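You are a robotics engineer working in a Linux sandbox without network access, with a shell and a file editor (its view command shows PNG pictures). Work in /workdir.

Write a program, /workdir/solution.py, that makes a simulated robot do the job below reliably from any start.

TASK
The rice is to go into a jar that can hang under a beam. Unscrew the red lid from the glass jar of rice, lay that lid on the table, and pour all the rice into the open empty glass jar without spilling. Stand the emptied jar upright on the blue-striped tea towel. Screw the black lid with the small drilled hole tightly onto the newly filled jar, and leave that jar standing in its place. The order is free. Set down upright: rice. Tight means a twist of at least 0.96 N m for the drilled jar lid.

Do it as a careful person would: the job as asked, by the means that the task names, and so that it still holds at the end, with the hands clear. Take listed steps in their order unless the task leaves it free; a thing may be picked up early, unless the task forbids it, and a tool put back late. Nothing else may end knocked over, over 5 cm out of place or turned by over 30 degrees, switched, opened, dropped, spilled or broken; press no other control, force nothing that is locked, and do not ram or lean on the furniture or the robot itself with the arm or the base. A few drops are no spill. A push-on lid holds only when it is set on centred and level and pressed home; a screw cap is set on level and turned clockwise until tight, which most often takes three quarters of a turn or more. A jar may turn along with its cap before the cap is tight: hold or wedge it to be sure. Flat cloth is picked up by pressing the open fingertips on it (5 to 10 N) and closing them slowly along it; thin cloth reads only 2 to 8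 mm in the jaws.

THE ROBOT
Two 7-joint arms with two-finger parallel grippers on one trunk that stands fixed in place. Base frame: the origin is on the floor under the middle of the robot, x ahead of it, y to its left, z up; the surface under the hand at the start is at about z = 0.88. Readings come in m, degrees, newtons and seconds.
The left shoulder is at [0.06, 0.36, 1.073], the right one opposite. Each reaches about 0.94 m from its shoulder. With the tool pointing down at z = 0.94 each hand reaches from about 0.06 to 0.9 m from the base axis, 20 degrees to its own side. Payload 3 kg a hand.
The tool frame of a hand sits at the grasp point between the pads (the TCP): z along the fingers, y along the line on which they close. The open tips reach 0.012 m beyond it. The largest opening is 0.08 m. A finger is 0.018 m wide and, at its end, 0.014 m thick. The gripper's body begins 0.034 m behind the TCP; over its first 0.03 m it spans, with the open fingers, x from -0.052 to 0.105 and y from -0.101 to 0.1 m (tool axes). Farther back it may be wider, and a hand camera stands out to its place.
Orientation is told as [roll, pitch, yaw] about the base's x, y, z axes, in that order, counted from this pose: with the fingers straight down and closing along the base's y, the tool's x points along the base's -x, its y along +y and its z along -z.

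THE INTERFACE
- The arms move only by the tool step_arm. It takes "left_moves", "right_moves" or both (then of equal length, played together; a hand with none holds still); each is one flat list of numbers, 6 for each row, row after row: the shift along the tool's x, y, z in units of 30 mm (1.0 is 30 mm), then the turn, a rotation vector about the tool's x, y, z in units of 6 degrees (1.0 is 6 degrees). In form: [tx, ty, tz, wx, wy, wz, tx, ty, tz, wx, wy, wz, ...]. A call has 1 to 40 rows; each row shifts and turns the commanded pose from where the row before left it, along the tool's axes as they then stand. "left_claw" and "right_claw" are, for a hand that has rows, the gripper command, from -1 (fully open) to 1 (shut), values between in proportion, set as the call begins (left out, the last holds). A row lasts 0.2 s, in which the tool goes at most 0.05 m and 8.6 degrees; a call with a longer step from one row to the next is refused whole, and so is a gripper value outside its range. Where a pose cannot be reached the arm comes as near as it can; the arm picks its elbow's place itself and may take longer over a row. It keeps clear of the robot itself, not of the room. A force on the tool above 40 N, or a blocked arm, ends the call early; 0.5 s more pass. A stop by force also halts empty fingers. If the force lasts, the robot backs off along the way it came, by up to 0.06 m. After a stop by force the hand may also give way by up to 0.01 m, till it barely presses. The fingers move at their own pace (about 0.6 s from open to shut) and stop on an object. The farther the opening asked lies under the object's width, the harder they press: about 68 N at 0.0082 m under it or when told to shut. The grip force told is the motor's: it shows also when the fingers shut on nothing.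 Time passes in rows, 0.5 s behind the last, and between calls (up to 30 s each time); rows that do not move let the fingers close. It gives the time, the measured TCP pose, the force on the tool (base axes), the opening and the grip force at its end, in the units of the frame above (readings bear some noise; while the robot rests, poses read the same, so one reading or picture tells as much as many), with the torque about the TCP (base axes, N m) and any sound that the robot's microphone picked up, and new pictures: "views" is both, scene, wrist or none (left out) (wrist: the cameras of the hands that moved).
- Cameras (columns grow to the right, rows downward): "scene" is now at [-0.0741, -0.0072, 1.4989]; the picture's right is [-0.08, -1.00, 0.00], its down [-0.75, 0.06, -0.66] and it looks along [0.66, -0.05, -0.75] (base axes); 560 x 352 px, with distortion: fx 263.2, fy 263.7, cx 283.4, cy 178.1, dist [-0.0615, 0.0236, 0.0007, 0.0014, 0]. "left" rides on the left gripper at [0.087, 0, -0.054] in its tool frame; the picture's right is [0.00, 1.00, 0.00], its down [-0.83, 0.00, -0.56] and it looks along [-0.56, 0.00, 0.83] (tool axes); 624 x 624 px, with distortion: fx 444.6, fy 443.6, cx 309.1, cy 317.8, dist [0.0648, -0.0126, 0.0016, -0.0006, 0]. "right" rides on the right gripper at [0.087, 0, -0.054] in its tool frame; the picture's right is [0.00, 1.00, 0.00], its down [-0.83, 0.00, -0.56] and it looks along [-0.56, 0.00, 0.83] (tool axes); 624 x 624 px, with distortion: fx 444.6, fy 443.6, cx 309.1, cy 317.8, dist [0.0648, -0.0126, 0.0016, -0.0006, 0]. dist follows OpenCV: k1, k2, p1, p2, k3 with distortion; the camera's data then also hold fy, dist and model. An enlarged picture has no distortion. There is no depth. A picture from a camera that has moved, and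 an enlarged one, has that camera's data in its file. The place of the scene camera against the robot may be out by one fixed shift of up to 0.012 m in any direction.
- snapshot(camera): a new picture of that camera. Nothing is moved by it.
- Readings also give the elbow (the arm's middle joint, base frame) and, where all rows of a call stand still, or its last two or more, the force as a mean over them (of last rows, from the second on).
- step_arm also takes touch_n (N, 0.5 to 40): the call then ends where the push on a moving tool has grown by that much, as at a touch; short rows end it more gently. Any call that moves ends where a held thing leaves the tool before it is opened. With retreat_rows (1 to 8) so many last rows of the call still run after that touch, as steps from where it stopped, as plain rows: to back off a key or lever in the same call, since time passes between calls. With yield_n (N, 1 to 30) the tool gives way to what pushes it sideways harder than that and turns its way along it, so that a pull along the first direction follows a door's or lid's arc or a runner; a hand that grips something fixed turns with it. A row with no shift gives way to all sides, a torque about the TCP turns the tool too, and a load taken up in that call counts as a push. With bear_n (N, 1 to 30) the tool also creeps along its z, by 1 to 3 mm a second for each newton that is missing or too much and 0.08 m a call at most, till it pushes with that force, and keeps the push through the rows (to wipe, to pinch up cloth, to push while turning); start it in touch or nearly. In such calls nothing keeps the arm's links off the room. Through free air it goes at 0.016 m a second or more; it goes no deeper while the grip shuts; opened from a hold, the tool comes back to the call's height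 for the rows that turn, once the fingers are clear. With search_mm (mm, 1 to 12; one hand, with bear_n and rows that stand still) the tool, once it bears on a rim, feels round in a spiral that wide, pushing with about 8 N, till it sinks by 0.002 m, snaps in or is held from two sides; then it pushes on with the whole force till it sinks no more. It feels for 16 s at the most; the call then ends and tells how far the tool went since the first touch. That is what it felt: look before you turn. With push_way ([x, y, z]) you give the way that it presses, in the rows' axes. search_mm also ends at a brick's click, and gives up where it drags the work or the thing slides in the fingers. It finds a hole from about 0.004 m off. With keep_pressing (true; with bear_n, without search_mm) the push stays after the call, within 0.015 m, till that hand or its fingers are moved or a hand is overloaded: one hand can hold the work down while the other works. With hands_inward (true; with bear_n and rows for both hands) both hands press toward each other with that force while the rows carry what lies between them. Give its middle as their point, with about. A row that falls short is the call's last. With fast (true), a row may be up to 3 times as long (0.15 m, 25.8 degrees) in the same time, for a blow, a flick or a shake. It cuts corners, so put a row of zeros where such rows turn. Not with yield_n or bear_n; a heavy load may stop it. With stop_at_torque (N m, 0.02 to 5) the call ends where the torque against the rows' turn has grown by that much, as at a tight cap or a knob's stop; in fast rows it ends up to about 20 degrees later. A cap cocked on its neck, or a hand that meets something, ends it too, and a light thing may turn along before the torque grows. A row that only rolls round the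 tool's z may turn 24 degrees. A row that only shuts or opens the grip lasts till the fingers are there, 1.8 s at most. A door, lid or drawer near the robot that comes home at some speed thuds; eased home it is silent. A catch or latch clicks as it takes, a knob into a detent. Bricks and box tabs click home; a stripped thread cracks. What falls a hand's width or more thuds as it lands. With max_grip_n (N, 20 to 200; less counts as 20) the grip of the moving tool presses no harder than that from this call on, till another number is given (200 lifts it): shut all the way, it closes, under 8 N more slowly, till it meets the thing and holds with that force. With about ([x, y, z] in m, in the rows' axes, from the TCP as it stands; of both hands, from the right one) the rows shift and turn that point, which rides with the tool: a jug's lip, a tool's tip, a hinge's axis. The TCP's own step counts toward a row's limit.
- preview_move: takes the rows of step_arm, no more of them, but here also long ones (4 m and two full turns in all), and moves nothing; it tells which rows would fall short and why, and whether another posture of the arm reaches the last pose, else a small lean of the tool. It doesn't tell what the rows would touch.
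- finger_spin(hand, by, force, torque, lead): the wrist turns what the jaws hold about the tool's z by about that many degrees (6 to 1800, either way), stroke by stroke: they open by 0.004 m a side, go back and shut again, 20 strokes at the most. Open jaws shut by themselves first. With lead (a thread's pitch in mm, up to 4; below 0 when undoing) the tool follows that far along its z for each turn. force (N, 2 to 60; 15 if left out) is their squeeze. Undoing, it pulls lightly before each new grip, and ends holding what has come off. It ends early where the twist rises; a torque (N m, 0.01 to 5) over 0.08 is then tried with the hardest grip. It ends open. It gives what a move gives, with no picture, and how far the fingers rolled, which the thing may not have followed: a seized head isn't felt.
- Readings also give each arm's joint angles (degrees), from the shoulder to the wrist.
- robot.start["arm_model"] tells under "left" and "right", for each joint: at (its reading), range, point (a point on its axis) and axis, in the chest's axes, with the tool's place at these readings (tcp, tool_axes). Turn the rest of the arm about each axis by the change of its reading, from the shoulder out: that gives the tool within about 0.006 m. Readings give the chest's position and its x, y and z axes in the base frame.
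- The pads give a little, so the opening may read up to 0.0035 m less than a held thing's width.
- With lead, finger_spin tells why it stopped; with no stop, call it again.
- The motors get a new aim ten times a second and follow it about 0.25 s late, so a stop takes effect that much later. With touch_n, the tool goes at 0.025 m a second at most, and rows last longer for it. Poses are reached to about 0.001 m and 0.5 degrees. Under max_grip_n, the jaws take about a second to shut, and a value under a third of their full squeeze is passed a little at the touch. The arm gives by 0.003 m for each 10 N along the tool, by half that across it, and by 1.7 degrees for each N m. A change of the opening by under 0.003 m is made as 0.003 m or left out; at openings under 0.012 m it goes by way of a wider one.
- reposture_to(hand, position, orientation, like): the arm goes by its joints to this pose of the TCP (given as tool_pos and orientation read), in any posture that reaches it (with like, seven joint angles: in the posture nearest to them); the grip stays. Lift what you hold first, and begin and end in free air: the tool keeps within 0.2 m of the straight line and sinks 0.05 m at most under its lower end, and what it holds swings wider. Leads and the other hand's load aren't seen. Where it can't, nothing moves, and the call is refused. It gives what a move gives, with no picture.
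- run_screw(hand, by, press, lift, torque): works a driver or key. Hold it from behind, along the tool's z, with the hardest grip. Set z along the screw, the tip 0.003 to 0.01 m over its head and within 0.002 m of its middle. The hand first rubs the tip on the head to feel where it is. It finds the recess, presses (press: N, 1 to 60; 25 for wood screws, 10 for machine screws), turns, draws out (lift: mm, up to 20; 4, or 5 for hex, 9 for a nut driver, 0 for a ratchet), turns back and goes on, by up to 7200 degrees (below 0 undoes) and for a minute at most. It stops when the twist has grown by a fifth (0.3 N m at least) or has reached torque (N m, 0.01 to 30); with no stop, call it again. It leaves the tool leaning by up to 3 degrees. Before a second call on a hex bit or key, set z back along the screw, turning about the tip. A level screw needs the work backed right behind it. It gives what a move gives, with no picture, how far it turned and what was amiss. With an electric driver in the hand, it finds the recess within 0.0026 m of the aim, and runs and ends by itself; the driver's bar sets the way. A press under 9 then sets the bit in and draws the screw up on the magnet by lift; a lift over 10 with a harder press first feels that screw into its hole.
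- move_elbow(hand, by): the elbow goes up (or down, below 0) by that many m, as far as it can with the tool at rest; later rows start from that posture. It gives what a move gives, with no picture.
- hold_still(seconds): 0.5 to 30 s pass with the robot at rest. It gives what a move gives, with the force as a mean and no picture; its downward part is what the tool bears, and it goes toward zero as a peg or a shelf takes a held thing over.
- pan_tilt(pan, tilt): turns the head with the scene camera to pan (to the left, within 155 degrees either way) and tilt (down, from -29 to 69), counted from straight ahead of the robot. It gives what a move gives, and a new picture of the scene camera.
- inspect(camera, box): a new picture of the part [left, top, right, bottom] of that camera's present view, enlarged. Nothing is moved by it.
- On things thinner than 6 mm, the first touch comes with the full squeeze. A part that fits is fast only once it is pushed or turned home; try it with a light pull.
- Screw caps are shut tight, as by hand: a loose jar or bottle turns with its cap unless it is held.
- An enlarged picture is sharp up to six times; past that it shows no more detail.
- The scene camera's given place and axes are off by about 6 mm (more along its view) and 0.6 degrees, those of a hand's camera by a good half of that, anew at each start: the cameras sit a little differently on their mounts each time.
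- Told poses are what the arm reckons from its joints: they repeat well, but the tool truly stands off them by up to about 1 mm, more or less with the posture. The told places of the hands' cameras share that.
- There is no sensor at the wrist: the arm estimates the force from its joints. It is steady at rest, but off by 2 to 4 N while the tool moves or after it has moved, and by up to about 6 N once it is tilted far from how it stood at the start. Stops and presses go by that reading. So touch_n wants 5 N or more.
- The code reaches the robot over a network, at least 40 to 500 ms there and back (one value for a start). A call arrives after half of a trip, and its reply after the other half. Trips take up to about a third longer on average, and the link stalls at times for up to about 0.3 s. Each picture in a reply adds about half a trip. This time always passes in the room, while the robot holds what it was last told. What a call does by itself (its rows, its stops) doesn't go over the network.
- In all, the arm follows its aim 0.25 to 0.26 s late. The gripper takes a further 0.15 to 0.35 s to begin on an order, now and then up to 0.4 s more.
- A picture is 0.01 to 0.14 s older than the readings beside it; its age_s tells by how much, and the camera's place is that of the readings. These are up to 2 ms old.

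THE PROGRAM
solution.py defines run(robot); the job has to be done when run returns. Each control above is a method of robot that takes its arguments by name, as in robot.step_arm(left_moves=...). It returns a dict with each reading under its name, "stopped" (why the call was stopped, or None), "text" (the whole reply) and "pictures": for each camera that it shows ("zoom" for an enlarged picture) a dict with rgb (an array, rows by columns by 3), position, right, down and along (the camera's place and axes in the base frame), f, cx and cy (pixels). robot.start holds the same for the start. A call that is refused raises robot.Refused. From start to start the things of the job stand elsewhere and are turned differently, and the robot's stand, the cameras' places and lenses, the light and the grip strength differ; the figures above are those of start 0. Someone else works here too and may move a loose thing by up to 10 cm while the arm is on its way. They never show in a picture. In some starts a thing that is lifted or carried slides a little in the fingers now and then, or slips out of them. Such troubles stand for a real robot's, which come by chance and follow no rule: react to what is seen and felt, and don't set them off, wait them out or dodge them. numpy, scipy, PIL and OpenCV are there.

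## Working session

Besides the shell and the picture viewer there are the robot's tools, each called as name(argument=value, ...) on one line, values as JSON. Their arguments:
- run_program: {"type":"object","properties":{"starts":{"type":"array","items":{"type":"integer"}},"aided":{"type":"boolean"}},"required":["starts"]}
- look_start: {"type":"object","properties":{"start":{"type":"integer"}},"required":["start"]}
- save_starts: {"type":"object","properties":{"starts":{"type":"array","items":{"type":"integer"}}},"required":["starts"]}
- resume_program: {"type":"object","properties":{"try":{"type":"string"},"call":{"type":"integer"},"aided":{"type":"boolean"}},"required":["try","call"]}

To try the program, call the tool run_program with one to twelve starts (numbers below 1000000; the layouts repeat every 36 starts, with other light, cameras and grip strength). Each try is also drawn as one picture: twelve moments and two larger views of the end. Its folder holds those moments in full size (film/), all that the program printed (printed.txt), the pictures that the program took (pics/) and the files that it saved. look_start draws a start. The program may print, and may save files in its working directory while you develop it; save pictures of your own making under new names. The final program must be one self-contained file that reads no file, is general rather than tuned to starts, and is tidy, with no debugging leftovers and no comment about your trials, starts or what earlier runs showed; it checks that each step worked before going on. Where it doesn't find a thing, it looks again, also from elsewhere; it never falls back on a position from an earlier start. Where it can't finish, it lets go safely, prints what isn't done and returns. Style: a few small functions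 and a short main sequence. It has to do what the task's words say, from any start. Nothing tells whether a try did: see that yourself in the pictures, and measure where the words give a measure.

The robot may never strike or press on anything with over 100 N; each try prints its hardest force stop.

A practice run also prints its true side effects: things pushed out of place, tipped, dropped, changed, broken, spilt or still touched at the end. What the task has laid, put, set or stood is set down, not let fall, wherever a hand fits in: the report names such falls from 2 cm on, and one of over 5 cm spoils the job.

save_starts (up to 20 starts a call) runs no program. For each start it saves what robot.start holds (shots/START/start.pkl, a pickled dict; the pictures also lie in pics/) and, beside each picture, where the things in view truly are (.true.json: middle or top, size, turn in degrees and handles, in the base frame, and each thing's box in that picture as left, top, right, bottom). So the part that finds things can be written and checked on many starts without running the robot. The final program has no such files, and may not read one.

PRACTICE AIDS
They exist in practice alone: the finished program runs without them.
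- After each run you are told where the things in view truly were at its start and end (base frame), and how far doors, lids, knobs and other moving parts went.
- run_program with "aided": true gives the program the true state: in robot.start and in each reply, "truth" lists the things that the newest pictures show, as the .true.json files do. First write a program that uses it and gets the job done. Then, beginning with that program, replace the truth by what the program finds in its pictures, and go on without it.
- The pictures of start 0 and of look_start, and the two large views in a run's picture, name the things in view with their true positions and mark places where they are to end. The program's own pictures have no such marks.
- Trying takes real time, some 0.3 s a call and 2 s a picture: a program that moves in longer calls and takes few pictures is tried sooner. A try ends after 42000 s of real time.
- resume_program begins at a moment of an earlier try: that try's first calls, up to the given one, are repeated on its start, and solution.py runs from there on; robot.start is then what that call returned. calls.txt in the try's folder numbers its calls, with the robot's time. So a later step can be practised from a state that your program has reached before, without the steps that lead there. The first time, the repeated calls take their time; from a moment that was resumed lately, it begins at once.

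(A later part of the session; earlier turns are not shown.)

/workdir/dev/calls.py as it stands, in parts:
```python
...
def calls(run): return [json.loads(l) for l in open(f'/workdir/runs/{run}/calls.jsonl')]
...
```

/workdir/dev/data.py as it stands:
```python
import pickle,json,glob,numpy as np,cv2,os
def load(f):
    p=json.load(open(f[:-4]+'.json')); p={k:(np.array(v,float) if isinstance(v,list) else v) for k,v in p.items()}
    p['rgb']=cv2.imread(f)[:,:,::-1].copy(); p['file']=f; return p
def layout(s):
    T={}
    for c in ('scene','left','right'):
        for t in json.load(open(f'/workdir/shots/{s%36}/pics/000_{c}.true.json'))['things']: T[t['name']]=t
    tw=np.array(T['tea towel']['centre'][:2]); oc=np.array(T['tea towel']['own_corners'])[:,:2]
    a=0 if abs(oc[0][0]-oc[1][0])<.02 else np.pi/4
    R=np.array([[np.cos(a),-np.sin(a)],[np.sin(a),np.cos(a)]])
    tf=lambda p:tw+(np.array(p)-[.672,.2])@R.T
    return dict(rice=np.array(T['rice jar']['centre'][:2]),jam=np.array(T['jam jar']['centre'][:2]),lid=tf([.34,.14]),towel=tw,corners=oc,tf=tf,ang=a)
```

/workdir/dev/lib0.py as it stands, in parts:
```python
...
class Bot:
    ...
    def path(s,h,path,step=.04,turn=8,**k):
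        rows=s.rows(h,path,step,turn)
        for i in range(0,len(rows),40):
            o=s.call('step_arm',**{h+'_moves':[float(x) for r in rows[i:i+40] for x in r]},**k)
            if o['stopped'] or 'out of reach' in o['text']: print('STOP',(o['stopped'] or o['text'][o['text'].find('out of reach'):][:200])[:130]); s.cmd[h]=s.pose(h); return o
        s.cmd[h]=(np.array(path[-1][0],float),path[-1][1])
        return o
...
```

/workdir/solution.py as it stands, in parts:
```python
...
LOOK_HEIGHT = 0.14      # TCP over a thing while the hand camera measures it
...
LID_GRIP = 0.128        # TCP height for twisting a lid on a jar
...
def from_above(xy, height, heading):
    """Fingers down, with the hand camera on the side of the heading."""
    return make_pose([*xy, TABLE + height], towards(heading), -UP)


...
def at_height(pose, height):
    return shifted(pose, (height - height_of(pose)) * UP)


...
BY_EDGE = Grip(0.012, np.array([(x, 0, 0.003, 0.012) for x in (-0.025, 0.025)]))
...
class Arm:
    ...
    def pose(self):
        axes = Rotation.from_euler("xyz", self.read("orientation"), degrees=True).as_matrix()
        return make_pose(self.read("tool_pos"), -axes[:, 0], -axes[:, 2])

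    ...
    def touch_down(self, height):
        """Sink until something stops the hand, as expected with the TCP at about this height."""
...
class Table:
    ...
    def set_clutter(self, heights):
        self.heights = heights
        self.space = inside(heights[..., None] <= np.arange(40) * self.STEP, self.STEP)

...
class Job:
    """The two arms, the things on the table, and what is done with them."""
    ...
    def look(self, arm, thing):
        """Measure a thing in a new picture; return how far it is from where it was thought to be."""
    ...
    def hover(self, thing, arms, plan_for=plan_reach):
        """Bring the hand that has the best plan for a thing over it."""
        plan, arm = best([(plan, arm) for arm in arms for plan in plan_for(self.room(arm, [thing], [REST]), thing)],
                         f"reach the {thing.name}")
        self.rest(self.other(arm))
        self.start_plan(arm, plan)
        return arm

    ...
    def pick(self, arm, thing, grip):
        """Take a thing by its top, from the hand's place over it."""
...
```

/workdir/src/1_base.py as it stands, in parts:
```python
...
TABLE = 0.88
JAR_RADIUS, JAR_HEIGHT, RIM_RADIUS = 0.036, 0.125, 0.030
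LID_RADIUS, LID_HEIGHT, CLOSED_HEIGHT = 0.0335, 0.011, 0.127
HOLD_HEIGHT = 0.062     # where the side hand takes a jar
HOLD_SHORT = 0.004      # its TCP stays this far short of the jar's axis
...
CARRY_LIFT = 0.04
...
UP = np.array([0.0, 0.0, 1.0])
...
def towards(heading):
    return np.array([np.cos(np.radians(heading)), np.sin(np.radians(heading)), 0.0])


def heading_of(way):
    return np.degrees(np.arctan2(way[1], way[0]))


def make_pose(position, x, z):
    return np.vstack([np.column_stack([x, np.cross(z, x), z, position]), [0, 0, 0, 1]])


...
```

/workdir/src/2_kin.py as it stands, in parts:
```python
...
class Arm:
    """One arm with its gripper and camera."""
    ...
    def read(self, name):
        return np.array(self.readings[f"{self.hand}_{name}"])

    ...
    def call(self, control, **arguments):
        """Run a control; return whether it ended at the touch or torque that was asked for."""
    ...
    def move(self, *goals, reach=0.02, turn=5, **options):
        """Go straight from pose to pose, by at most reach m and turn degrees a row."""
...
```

View /workdir/dev/v.png

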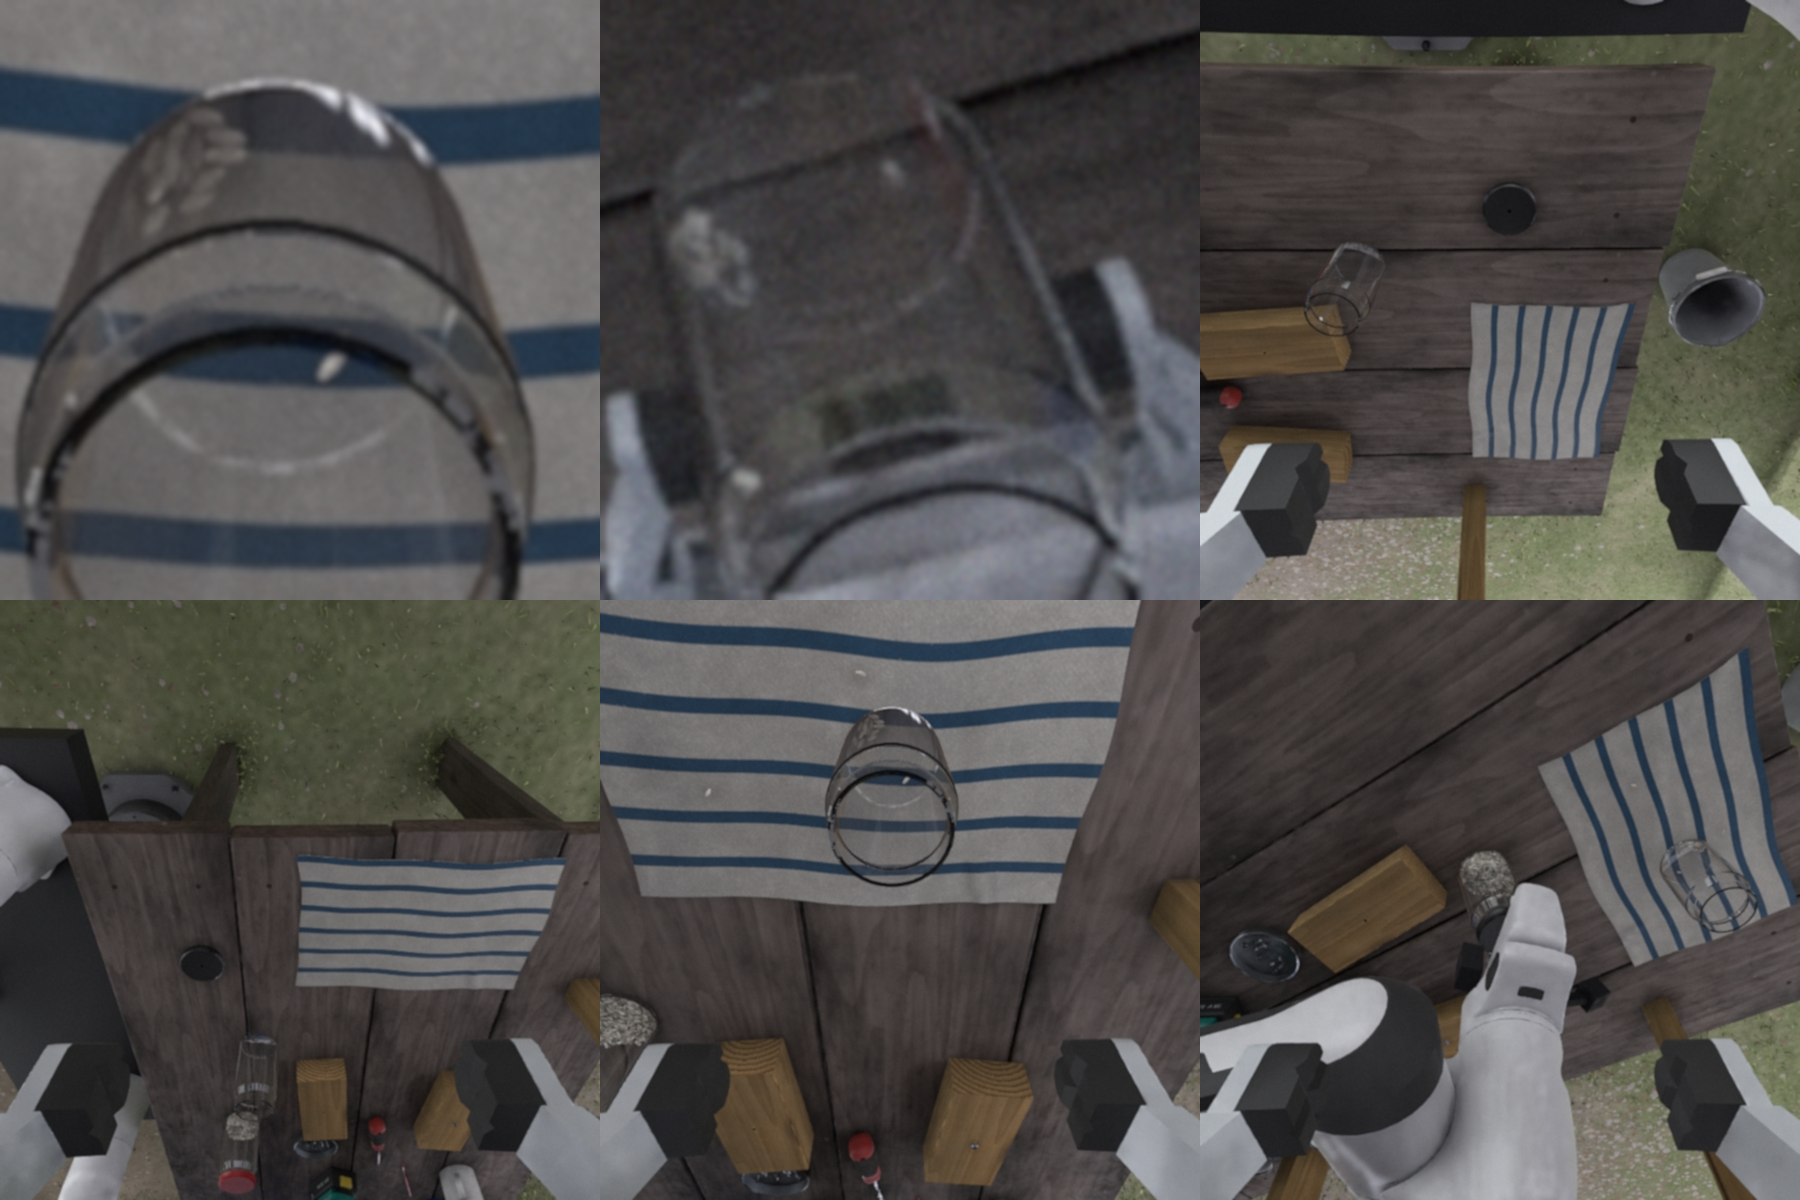

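```bash
cd /workdir && cat > dev/left.py <<'E'
"""crop of the emptied jar on the towel for each run given"""
import sys,json,glob,os,re,numpy as np
from PIL import Image,ImageDraw
ims=[]
for run in sys.argv[1:]:
    log=open(f'runs/{run}/log.txt').read()
    C=[json.loads(l) for l in open(f'runs/{run}/calls.jsonl')]
    pics=sorted(glob.glob(f'runs/{run}/pics/*_left.png')+glob.glob(f'runs/{run}/pics/*_right.png'))
    pics=[p for p in pics if not os.path.basename(p).startswith('000')]
    snaps=[c for c in C if c['name']=='snapshot']
    m=re.search(r'stand_on_towel.*?\n(\d+) t=\d+ +look \w+ rice jar \[ *(\S+) +([^\s\]]+)',log,re.S)
    if not m: continue
    i=[c['n'] for c in snaps].index(int(m[1])); p=pics[i]; d=json.load(open(p[:-4]+'.json'))
    d=d.get('camera',d) if isinstance(d.get('camera'),dict) else d
    r=np.array([float(m[2]),float(m[3]),.91])-d['position']; u=d['cx']+d['f']*(r@d['right'])/(r@d['along']); v=d['cy']+d['f']*(r@d['down'])/(r@d['along'])
    im=Image.open(p).convert('RGB').crop((int(u-100),int(v-60),int(u+100),int(v+140))).resize((440,440),Image.LANCZOS); ImageDraw.Draw(im).text((3,3),run,fill='yellow'); ims.append(im)
n=min(4,len(ims)); o=Image.new('RGB',(440*n,440*((len(ims)+n-1)//n)))
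for i,m in enumerate(ims): o.paste(m,(i%n*440,i//n*440))
o.save('dev/v.png')
E
python3 dev/left.py 023_start41 023_start42 023_start45 023_start37; ls runs
```

```text
003_start0
004_start19
005_start19
006_start6
007_start23
008_start23
009_start23
010_start23
011_start36
011_start39
011_start45
011_start54
011_start62
011_start71
012_start0
012_start49
012_start52
012_start54
012_start61
012_start64
013_start23
014_start23
015_start23
016_start23
016_start37
016_start38
016_start40
016_start41
016_start42
017_start37
017_start40
017_start41
018_start38
019_start41
020_start41
021_start38
022_start38
023_start37
023_start41
023_start42
023_start45
```

View /workdir/dev/v.png

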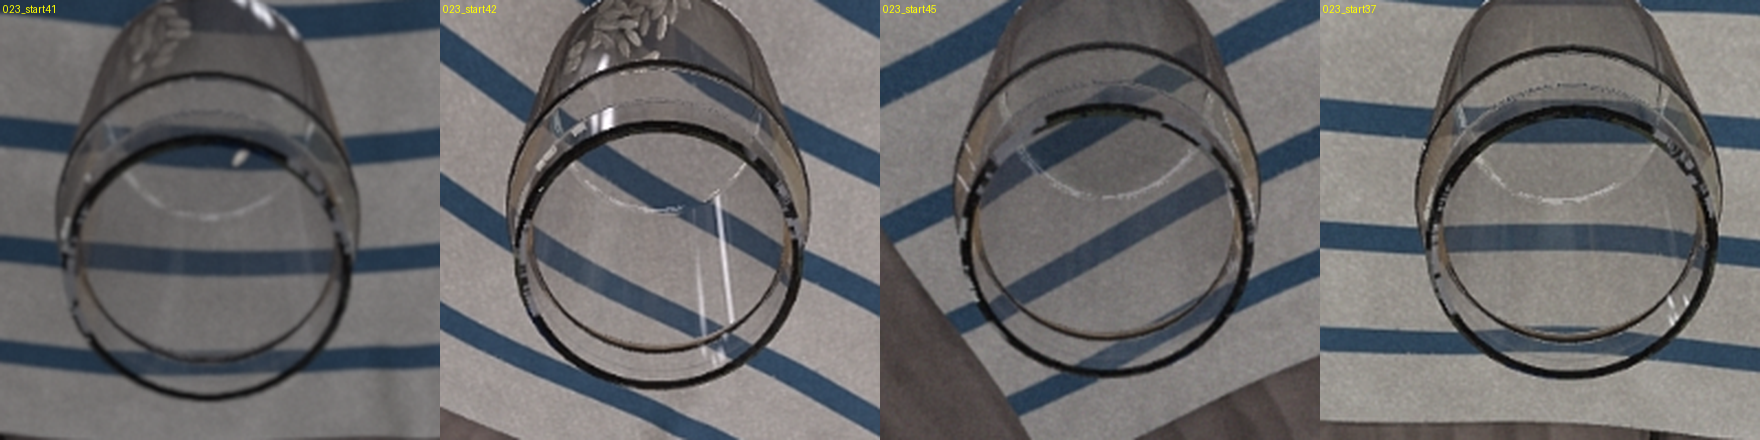

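```bash
cd /workdir && grep -n -B6 -A3 hold_still runs/023_start42/calls.txt | cut -c1-160; grep -n -B3 -A1 hold_still runs/023_start41/calls.txt | cut -c1-160; grep -A8 " pour" runs/023_start42/log.txt | cut -c1-200 | grep -v moved; grep  "look.*second jar" runs/023_start4[12]/log.txt | cut -c1-200 | head -20
```

```text
121-121 225.4 s reposture_to
122-122 227.0 s step_arm
123-123 227.2 s snapshot
124-124 227.8 s snapshot
125-125 236.9 s step_arm
126-126 245.4 s step_arm
127:127 247.6 s hold_still
128-128 255.1 s step_arm
129-129 255.2 s snapshot
130-130 256.8 s reposture_to
129-129 211.3 s snapshot
130-130 220.1 s step_arm
131-131 228.3 s step_arm
132:132 230.3 s hold_still
133-133 238.1 s step_arm
112 t=205 pour
117 t=213   rim_height 0.06200000000000002 true [0.0001 0.0002 0.0043]
123 t=227   look right second jar [0.34  0.005] shift 4.7 match 0.54 err [ 0. -1.] tool [0.3 0.9]
124 t=227   rim_height 0.06300000000000003 true [ 0.0009 -0.0002  0.0044]
129 t=255 stand_on_towel
131 t=258 put left 
runs/023_start41/log.txt:47 t=70   look left second jar [ 0.4163 -0.016 ] shift 7.0 match 0.63 err [-2.7 -1. ] tool [-1.  -2.7]
runs/023_start41/log.txt:128 t=211   look right second jar [ 0.4188 -0.015 ] shift 2.7 match 0.51 err [-0.2 -0. ] tool [-0.2  0.1]
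runs/023_start41/log.txt:154 t=280   look left second jar [ 0.4198 -0.016 ] shift 1.4 match 0.62 err [ 0.8 -1. ] tool [-0.   1.2]
runs/023_start41/log.txt:161 t=291   look right second jar [ 0.4198 -0.0155] shift 0.5 match 0.61 err [ 0.8 -0.5] tool [0.6 0.7]
runs/023_start41/log.txt:164 t=296   look right second jar [ 0.4198 -0.0155] shift 0.0 match 0.62 err [ 0.8 -0.5] tool [0.6 0.7]
runs/023_start41/log.txt:186 t=349   look left second jar [ 0.4193 -0.016 ] shift 0.7 match 0.61 err [ 0.3 -1. ] tool [0. 1.]
runs/023_start41/log.txt:193 t=361   look right second jar [ 0.4198 -0.016 ] shift 0.5 match 0.60 err [ 0.8 -1. ] tool [0.5 1.2]
runs/023_start41/log.txt:196 t=365   look right second jar [ 0.4198 -0.0165] shift 0.5 match 0.63 err [ 0.8 -0.5] tool [0.6 0.7]
runs/023_start42/log.txt:44 t=74   look right second jar [0.3445 0.0065] shift 7.2 match 0.67 err [4.5 0.5] tool [ 3.7 -2.7]
runs/023_start42/log.txt:123 t=227   look right second jar [0.34  0.005] shift 4.7 match 0.54 err [ 0. -1.] tool [0.3 0.9]
runs/023_start42/log.txt:149 t=301   look left second jar [0.3435 0.0065] shift 3.8 match 0.63 err [3.5 0.5] tool [-0.   0.4]
runs/023_start42/log.txt:156 t=313   look right second jar [0.3405 0.007 ] shift 3.0 match 0.64 err [0.5 1. ] tool [ 0.7 -0.8]
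runs/023_start42/log.txt:159 t=318   look right second jar [0.34   0.0075] shift 0.7 match 0.67 err [0.  0.5] tool [ 0.1 -0.5]
runs/023_start42/log.txt:273 t=527   !! look the second jar is not where it was
runs/023_start42/log.txt:301 t=571   look right second jar [0.4308 0.0452] shift 1.1 match 0.66 err [-0.2 -0.8] tool [0.7 0.3]
runs/023_start42/log.txt:309 t=590   look left second jar [0.4318 0.0432] shift 2.2 match 0.67 err [ 0.8 -2.8] tool [-0.  -1.4]
runs/023_start42/log.txt:314 t=599   look right second jar [0.4308 0.0452] shift 2.2 match 0.65 err [-0.2 -0.8] tool [0.8 0. ]
runs/023_start42/log.txt:317 t=604   look right second jar [0.4303 0.0457] shift 0.7 match 0.67 err [-0.7 -0.3] tool [0.4 0.7]
runs/023_start42/log.txt:360 t=718   look right second jar [0.4303 0.0467] shift 1.0 match 0.70 err [-0.7  0.7] tool [-0.8  0.7]
```

```bash
cd /workdir && cat src/1_base.py src/2_kin.py > solution.py && cat >> solution.py <<'E'

def pouring2(xy, heading, side, tilt):
    way, angle = towards(heading + 90 * side), np.radians(tilt)
    before = np.interp(tilt, [0, 45, 75, 90, 150, 180], [0.075, 0.035, 0.016, 0.014, 0.014, 0.026])
    over = np.interp(tilt, [0, 45, 75, 105, 150, 180], [CARRY_LIFT, 0.035, 0.018, 0.009, 0.009, 0.02])
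    axis = UP * np.cos(angle) + way * np.sin(angle)
    to_lip = (JAR_HEIGHT - HOLD_HEIGHT) * axis + LID_RADIUS * (way * np.cos(angle) - UP * np.sin(angle))
    lip = [*xy, TABLE + JAR_HEIGHT + over] - before * way
    return make_pose(lip - to_lip - HOLD_SHORT * towards(heading), axis, towards(heading))

def run(robot):
    import pickle
    warnings.filterwarnings("ignore")
    rd = dict(robot.start); rd.setdefault('arm_model', pickle.load(open('/workdir/shots/6/start.pkl','rb'))['arm_model'] if 'arm_model' not in rd else None)
    L, R = Arm(robot,'left',rd), Arm(robot,'right',rd)
    xy = np.array([0.3445,0.0065]); p = L.pose
    h = heading_of(p[:3,2]); side = 1 if p[:3,0]@towards(h+90) > 0 else -1
    def shot():
        robot.snapshot(camera='left'); robot.snapshot(camera='right')
    shot()
    for tilt in (158,166,173,180):
        L.move(pouring2(xy,h,side,tilt), turn=1.5); L.call('hold_still',seconds=1); print(tilt, L.read('contact_force'), L.read('joint angles')); shot()
    L.move(*[pouring2(xy,h,side,t) for t in range(165,-1,-15)]); shot()
E
```

```text
(no output)
```

resume_program(try="023_start42", call=127, aided=true)

```text
start 42: the program ran to its end; ended at 275 s after 22 calls; force stops 0; side effects: rice jar is still touched; picture: runs/024_start42/film.png
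truly, at the start (base frame, m): rice jar middle [0.291, -0.147, 0.942], turned -135.0 degrees; jam jar middle [0.34, 0.006, 0.942], turned -114.0 degrees; tea towel middle [0.672, 0.25, 0.881], its own corners [[0.488, 0.379, 0.882], [0.486, 0.136, 0.881], [0.847, 0.127, 0.882], [0.85, 0.37, 0.882]], 100% lying open; drill driver chuck middle [0.613, -0.455, 1.098], turned to 0.0 degrees (shut 0.0, open 360.0); jar lid middle [0.291, -0.147, 1.001], turned -135.0 degrees; timber block middle [0.54, -0.16, 0.902], turned -86.0 degrees; drill driver trigger middle [0.58, -0.513, 1.043], slid to -0.0 (shut 0.0, open 0.009)
truly, at the end (base frame, m): rice jar middle [0.344, -0.102, 0.989], turned -105.0 degrees; jam jar middle [0.34, 0.006, 0.942], turned -114.0 degrees; tea towel middle [0.672, 0.25, 0.881], its own corners [[0.488, 0.379, 0.882], [0.486, 0.136, 0.881], [0.847, 0.127, 0.882], [0.85, 0.37, 0.882]], 100% lying open; timber block middle [0.54, -0.16, 0.902], turned -86.0 degrees; jar lid middle [0.371, -0.34, 0.885], turned 3.0 degrees; drilled jar lid middle [0.34, 0.19, 0.885], turned -90.0 degrees; screw tin middle [0.53, -0.35, 0.888], turned -90.0 degrees; cross screwdriver middle [0.67, -0.35, 0.895], turned -82.0 degrees; drill driver chuck middle [0.613, -0.455, 1.098], turned to 0.0 degrees (shut 0.0, open 360.0)
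truly, parts that move: drill driver chuck turns from 0 (shut) to 360 (open) degrees: 0 at the start, 0 to 0 on the way, 0 at the end; drill driver trigger slides from 0 (shut) to 9 (open) mm: -0 at the start, -0 to -0 on the way, -0 at the end; drill driver battery release turns from 0 (shut) to 10 (open) degrees: -0 at the start, -0 to -0 on the way, -0 at the end
158 [-0.5 -3.6 -2.4] [  85.8  -13.6   -8.9  153.8 -101.4   83.3  118.7]
166 [-1.7 -3.8 -0.1] [ 145.3  -37.2  -65.4  156.7 -117.1  111.1  118.4]
173 [-0.5 -4.2 -2.4] [ 151.   -51.5  -71.   159.3 -127.2  122.7  118.7]
180 [-2.2 -5.7 -0.1] [ 153.1  -62.2  -74.1  161.4 -136.6  129.8  118.7]
```

```bash
cd /workdir && ls runs/024_start42/pics/*.png | tr '\n' ' '; python3 - <<'E'
from PIL import Image
import glob
P='runs/024_start42/pics/'
Ls=[f for f in sorted(glob.glob(P+'*_left.png')) if '/000' not in f][-6:]; Rs=[f for f in sorted(glob.glob(P+'*_right.png')) if '/000' not in f][-6:]
o=Image.new('RGB',(1800,1200))
for i,(l,r) in enumerate(zip(Ls,Rs)):
    o.paste(Image.open(l).convert('RGB').crop((0,104,624,624)).resize((360,300)),(i%3*600,i//3*600))
    o.paste(Image.open(r).convert('RGB').crop((160,250,520,500)).resize((432,300),Image.LANCZOS),(i%3*600,i//3*600+300))
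o.save('dev/v.png')
E
```

```text
runs/024_start42/pics/159_left.png runs/024_start42/pics/160_right.png runs/024_start42/pics/164_left.png runs/024_start42/pics/165_right.png runs/024_start42/pics/168_left.png runs/024_start42/pics/169_right.png runs/024_start42/pics/172_left.png runs/024_start42/pics/173_right.png runs/024_start42/pics/177_left.png runs/024_start42/pics/178_right.png runs/024_start42/pics/181_left.png runs/024_start42/pics/182_right.png 
```

View /workdir/dev/v.png

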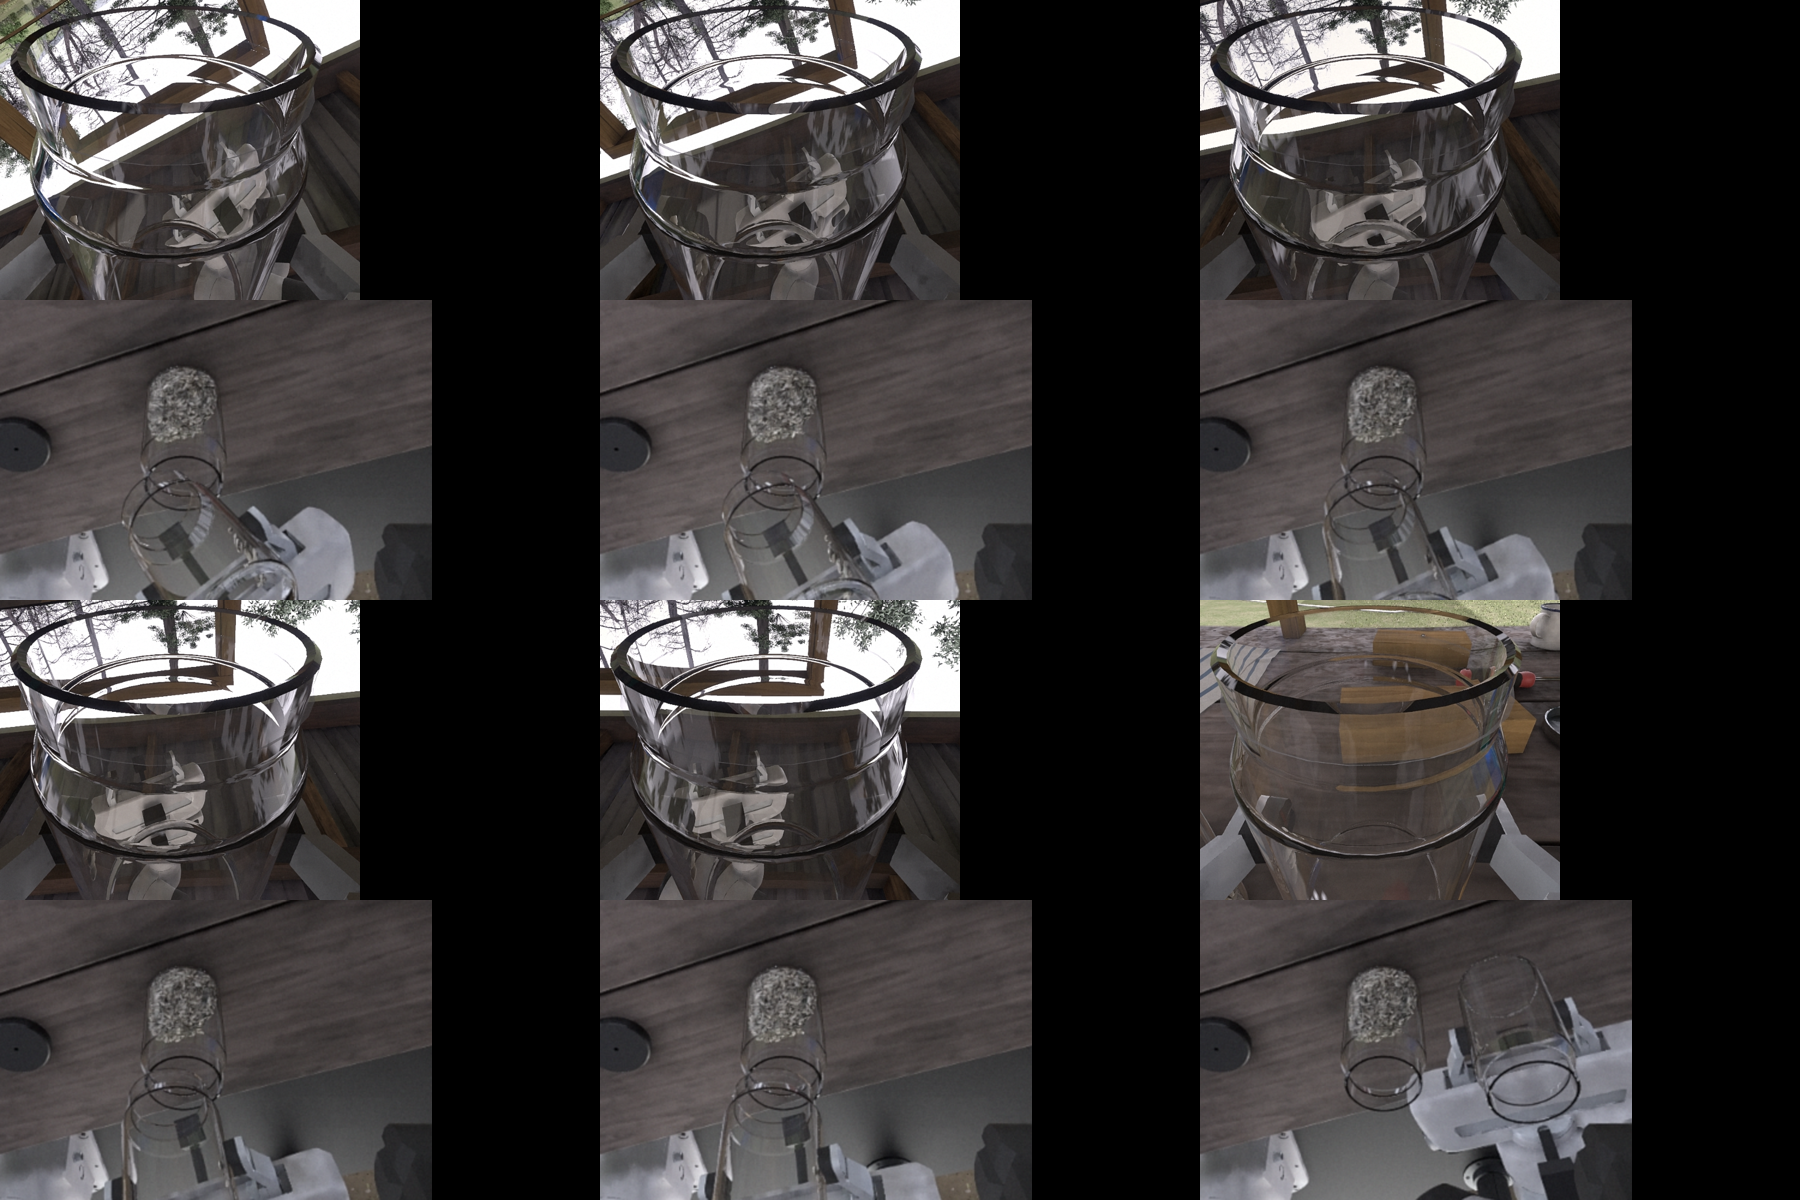

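```bash
cd /workdir && ls runs/023_start42/pics/*.png | sed -n 18,28p | tr '\n' ' '; python3 - <<'E'
from PIL import Image
import glob
P='runs/024_start42/pics/'
Q=sorted(glob.glob('runs/023_start42/pics/1[56]*_right.png'))
print(Q)
o=Image.new('RGB',(1800,1200))
def put(i,f,box): o.paste(Image.open(f).convert('RGB').crop(box).resize((600,600),Image.LANCZOS),(i%3*600,i//3*600))
put(0,Q[-1] if len(Q)<3 else Q[1],(240,250,500,510)); put(1,P+'182_right.png',(240,250,500,510)); put(2,P+'160_right.png',(220,364,480,624))
put(3,P+'159_left.png',(0,0,624,624)); put(4,P+'165_right.png',(220,364,480,624)); put(5,P+'181_left.png',(0,0,624,624))
o.save('dev/v.png')
E
```

```text
runs/023_start42/pics/105_right.png runs/023_start42/pics/108_right.png runs/023_start42/pics/139_right.png runs/023_start42/pics/145_left.png runs/023_start42/pics/152_right.png runs/023_start42/pics/153_left.png runs/023_start42/pics/160_right.png runs/023_start42/pics/175_left.png runs/023_start42/pics/176_left.png runs/023_start42/pics/177_right.png runs/023_start42/pics/183_left.png ['runs/023_start42/pics/152_right.png', 'runs/023_start42/pics/160_right.png']
```

View /workdir/dev/v.png

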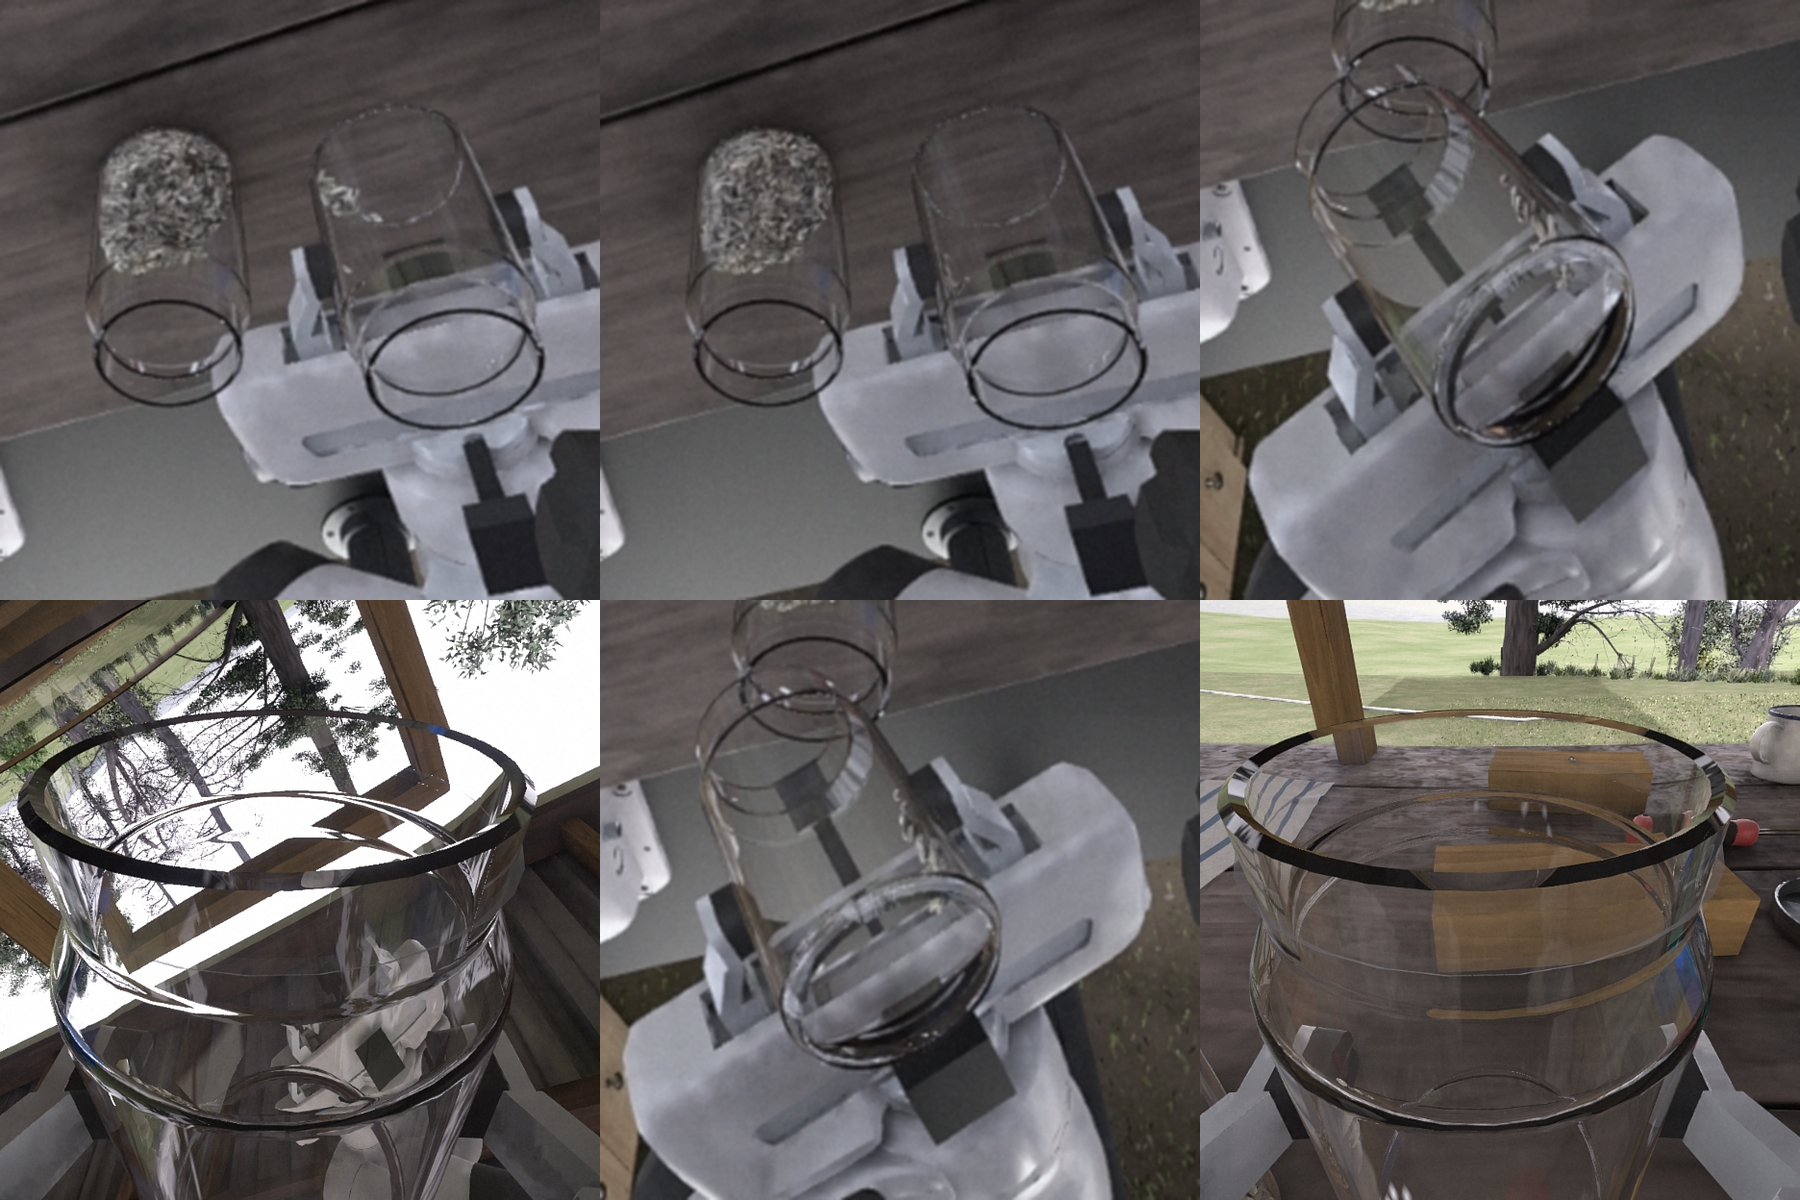

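```bash
cd /workdir && python3 - <<'E'
s=open('solution.py').read()
i=s.index("    shot()\n    for tilt")
s=s[:i]+'''    for top,wait in ((150,5),(150,15),(157,2),(164,2)):
        L.move(*[pouring2(xy,h,side,t) for t in range(0,150,15) if t>np.degrees(np.arccos(L.pose[2,0]))],pouring2(xy,h,side,top), turn=4); L.call('hold_still',seconds=wait)
        L.move(*[pouring2(xy,h,side,t) for t in range(135,-1,-15)]); robot.snapshot(camera='right')
    print(np.degrees(L.links.limits))
'''
open('solution.py','w').write(s)
E
```

```text
(no output)
```

resume_program(try="023_start42", call=127, aided=true)

```text
start 42: the program ran to its end; ended at 339 s after 18 calls; force stops 0; side effects: rice jar is still touched; picture: runs/025_start42/film.png
truly, at the start (base frame, m): rice jar middle [0.291, -0.147, 0.942], turned -135.0 degrees; jam jar middle [0.34, 0.006, 0.942], turned -114.0 degrees; tea towel middle [0.672, 0.25, 0.881], its own corners [[0.488, 0.379, 0.882], [0.486, 0.136, 0.881], [0.847, 0.127, 0.882], [0.85, 0.37, 0.882]], 100% lying open; drill driver chuck middle [0.613, -0.455, 1.098], turned to 0.0 degrees (shut 0.0, open 360.0); jar lid middle [0.291, -0.147, 1.001], turned -135.0 degrees; timber block middle [0.54, -0.16, 0.902], turned -86.0 degrees; drill driver trigger middle [0.58, -0.513, 1.043], slid to -0.0 (shut 0.0, open 0.009)
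truly, at the end (base frame, m): rice jar middle [0.343, -0.102, 0.999], turned -105.0 degrees; jam jar middle [0.34, 0.006, 0.942], turned -114.0 degrees; tea towel middle [0.672, 0.25, 0.881], its own corners [[0.488, 0.379, 0.882], [0.486, 0.136, 0.881], [0.847, 0.127, 0.882], [0.85, 0.37, 0.882]], 100% lying open; timber block middle [0.54, -0.16, 0.902], turned -86.0 degrees; jar lid middle [0.371, -0.34, 0.885], turned 3.0 degrees; drilled jar lid middle [0.34, 0.19, 0.885], turned -90.0 degrees; screw tin middle [0.53, -0.35, 0.888], turned -90.0 degrees; cross screwdriver middle [0.67, -0.35, 0.895], turned -82.0 degrees; drill driver chuck middle [0.613, -0.455, 1.098], turned to 0.0 degrees (shut 0.0, open 360.0)
truly, parts that move: drill driver chuck turns from 0 (shut) to 360 (open) degrees: 0 at the start, 0 to 0 on the way, 0 at the end; drill driver trigger slides from 0 (shut) to 9 (open) mm: -0 at the start, -0 to -0 on the way, -0 at the end
[[-164.  -99. -164.    6. -164.  -33. -209.]
 [ 164.   99.  164.  174.  164.  179.  119.]]
```

```bash
cd /workdir && python3 - <<'E'
from PIL import Image
import glob
Q=sorted(glob.glob('runs/025_start42/pics/*_right.png'))
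o=Image.new('RGB',(1600,400))
for i,f in enumerate(Q[-4:]): o.paste(Image.open(f).convert('RGB').crop((260,260,480,480)).resize((400,400),Image.LANCZOS),(i*400,0))
o.save('dev/v.png')
E
```

```text
(no output)
```

View /workdir/dev/v.png

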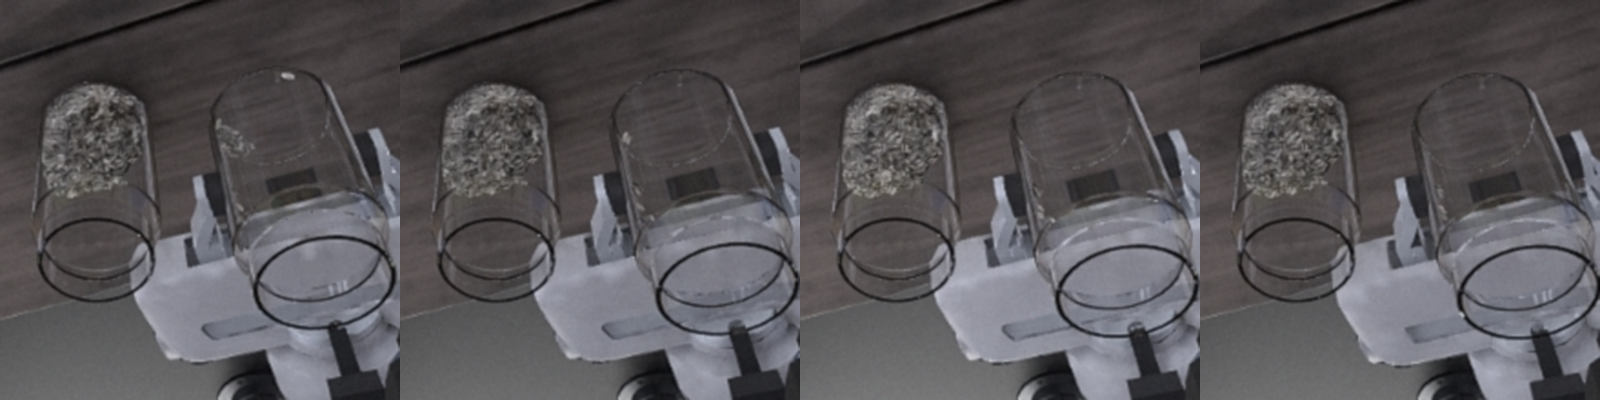

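```bash
cd /workdir && grep -n "screw_on\|camera_error\|hold second\|look.*second\|look.*black" runs/023_start45/log.txt | cut -c1-200; awk '/screw_on/{f=1} f' runs/023_start45/log.txt | grep -v "moved" | grep "touch_n\|bear_n" | cut -c1-260; grep -n snapshot runs/023_start45/calls.txt | tail -9; cat dev/off.py
```

```text
7:40 t=60   look right black lid [0.4395 0.1387] shift 8.1 match 0.55 err [-0.5 -1.3] tool [0.8 1.1]
9:44 t=63   look right second jar [0.5038 0.0242] shift 4.5 match 0.53 err [-1.2  0.2] tool [0.4 1.2]
11:55 t=79   look left black lid [0.4445 0.1412] shift 5.6 match 0.57 err [4.5 1.2] tool [4.5 1.2]
12:57 t=81   look left black lid [0.441  0.1447] shift 4.9 match 0.68 err [1.  4.7] tool [4.8 1. ]
13:59 t=85   look left black lid [0.443  0.1377] shift 7.3 match 0.55 err [ 3.  -2.3] tool [3.7 0.4]
14:59 t=85   camera_error [4.11   1.1479]
19:73 t=107   camera_error [-0.2547  1.7043]
40:126 t=212   look right second jar [0.5072 0.0242] shift 3.5 match 0.62 err [2.2 0.2] tool [-0.6 -2.2]
48:147 t=265 screw_on
49:147 t=265 hold second jar
50:147 t=265   plan_hold second jar [0.5072 0.0242] 14 [('right', 75, np.float64(22.0)), ('right', 75, np.float64(22.0))] 7s
51:155 t=284   look right second jar [0.5052 0.0177] shift 6.8 match 0.64 err [ 0.2 -6.3] tool [-0.   1.9]
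52:160 t=292   look left second jar [0.5048 0.0247] shift 7.0 match 0.66 err [-0.2  0.7] tool [ 0.7 -0.4]
53:163 t=297   look left second jar [0.5038 0.0247] shift 1.0 match 0.71 err [-0.2  0.7] tool [ 0.7 -0.4]
55:167 t=304   look left black lid [0.4401 0.1406] shift 0.0 match 0.68 err [0.1 0.6] tool [0.4 0.3]
68:205 t=405   look right second jar [0.5058 0.0232] shift 2.5 match 0.48 err [ 1.8 -0.8] tool [-0.2 -1.9]
169 t=308    left {'touch_n': 8} [0.4403, 0.1407, 0.8925] F [0.5, 1.3, 3.1] Tz 0.04 0.09 w 0.08 g 0.2 
172 t=318    left {'touch_n': 6} [0.5039, 0.0248, 1.0116] F [1.1, 0.1, -0.5] Tz 0.15 -0.05 w 0.0683 g 67.8 eft hand): the force on the tool changed by as much as was asked; the commanded pose now l
173 t=319    left {'touch_n': 6} [0.5039, 0.0248, 1.0116] F [1.5, -1.3, -0.6] Tz 0.13 -0.08 w 0.0683 g 67.4 ft hand): the force on the tool changed by as much as was asked; the commanded pose now li
174 t=336    left {'bear_n': 10, 'search_mm': 5} [0.5047, 0.0218, 1.0117] F [1.3, 7.6, 6.5] Tz -0.02 0.14 w 0.0683 g 67.8  lid -108.0 [0.505, 0.021, 1.005] jar 61.0
179 t=348    left {'bear_n': 8, 'stop_at_torque': 1.4} [0.5042, 0.0246, 1.0068] F [-1.5, 2.0, 7.4] Tz 0.05 -0.06 w 0.0685 g 68.1  lid -164.0 [0.504, 0.024, 1.003] jar 61.0
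184 t=361    left {'bear_n': 8, 'stop_at_torque': 1.4} [0.5037, 0.0245, 1.0068] F [3.5, -2.6, 7.0] Tz 0.12 0.01 w 0.0683 g 68.6  lid 141.0 [0.503, 0.023, 1.002] jar 61.0
189 t=376    left {'bear_n': 8, 'stop_at_torque': 1.4} [0.5036, 0.0236, 1.0075] F [-0.5, 0.9, 0.2] Tz -0.2 0.1 w 0.0665 g 59.3 eft hand): the torque grew by the amount asked; the commanded pose is now the measured one lid 114.0 [0.504, 0.024, 1.001] jar 59.0
132:132 239.8 s snapshot
145:145 264.7 s snapshot
146:146 265.2 s snapshot
147:147 265.4 s snapshot
155:155 284.2 s snapshot
160:160 292.5 s snapshot
163:163 297.4 s snapshot
167:167 304.1 s snapshot
205:205 405.0 s snapshot
import sys,time,pickle,glob,re
exec(''.join(open(f).read() for f in sorted(glob.glob('/workdir/src/*.py'))))
exec(open('/workdir/dev/data.py').read())
np.set_printoptions(precision=3,suppress=True,linewidth=200)
class Fake: pass
def job_from(run,layout_of=None):
    s=int(re.search(r'start(\d+)',run).group(1)); r=Fake(); r.start=pickle.load(open(f'/workdir/shots/{s%36}/start.pkl','rb')); J=Job(r)
    J.pictures=[load(f) for f in sorted(glob.glob(f'/workdir/runs/{run}/pics/*.png')) if 'scene' not in f][:6]; L=layout(s)
    J.rice_jar.xy,J.new_jar.xy,J.black_lid.xy=L['rice'],L['jam'],L['lid']
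    J.table.see_towel(J.pictures); J.table.see_clutter(J.pictures)
    for a in J.arms: a.readings[a.hand+'_joint angles']=np.degrees(REST)
    return J
def mapimg(J,k=4):
    T=J.table; H=T.heights; im=cv2.applyColorMap((H/.3*255).astype(np.uint8),cv2.COLORMAP_JET); im[H==0]=40; im[(H==0)&(T.free>0)]=80; im[(H==0)&(T.free>.07)]=120; im[T.towel>0]=200; near=T.distance_to_things(T.grid); im[(near>.03)&(near<.04)]=(255,0,255)
    return cv2.resize(im[::-1,::-1],None,fx=k,fy=k,interpolation=0)
```

```bash
cd /workdir && cat > dev/exp_seat.py <<'E'

def run(robot):
    import pickle
    warnings.filterwarnings("ignore"); np.set_printoptions(precision=4,suppress=True,linewidth=200)
    class R: pass
    robot.start.setdefault('arm_model', pickle.load(open('/workdir/shots/9/start.pkl','rb'))['arm_model'])
    J=Job(robot); J.table.set_clutter(np.zeros(J.table.grid.shape[:2])); L=J.arms[0]
    L.camera_error=np.array([4.11,1.15])*1e-3
    J.black_lid.xy=np.array([.44,.14]); J.new_jar.xy=np.array([.505,.024]); jar=J.new_jar
    J.hover(J.black_lid,[L]); J.pick(L,J.black_lid,BY_EDGE)
    h=heading_of(L.pose[:3,0]); L.move(from_above(jar.xy,jar.top+LOOK_HEIGHT,h)); J.look(L,jar); print('seen',jar.xy)
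    def st(tag):
        o=robot.snapshot(camera='left'); T={t['name']:t for t in o['truth']}
        print(tag,L.read('tool_pos'),'F',L.read('contact_force'),'w',L.read('width'),[(n,T[n]['centre'],T[n].get('tilt'),T[n].get('yaw')) for n in('jam jar','drilled jar lid') if n in T])
    for off in OFFS:
        xy=jar.xy+np.array(off)*1e-3
        L.move(from_above(xy,.15,h)); L.touch_down(LID_GRIP); st(f'touch {off}')
        if SEARCH:
            o=robot.step_arm(left_moves=[0]*30,bear_n=10,search_mm=5); L.readings.update(o); print(o['stopped'],[x for x in o['text'].split('\n') if 'first touch' in x],o['t']); st('search')
        L.move(at_height(L.pose,.15),reach=.004,touch_n=6); st('  lifted')
E
cat src/*.py dev/exp_seat.py > solution.py; echo "OFFS=[(0,0),(1.5,0),(0,2),(-2.5,0),(0,-3),(3.5,0),(0,4.5)]; SEARCH=0" >> solution.py
```

```text
(no output)
```

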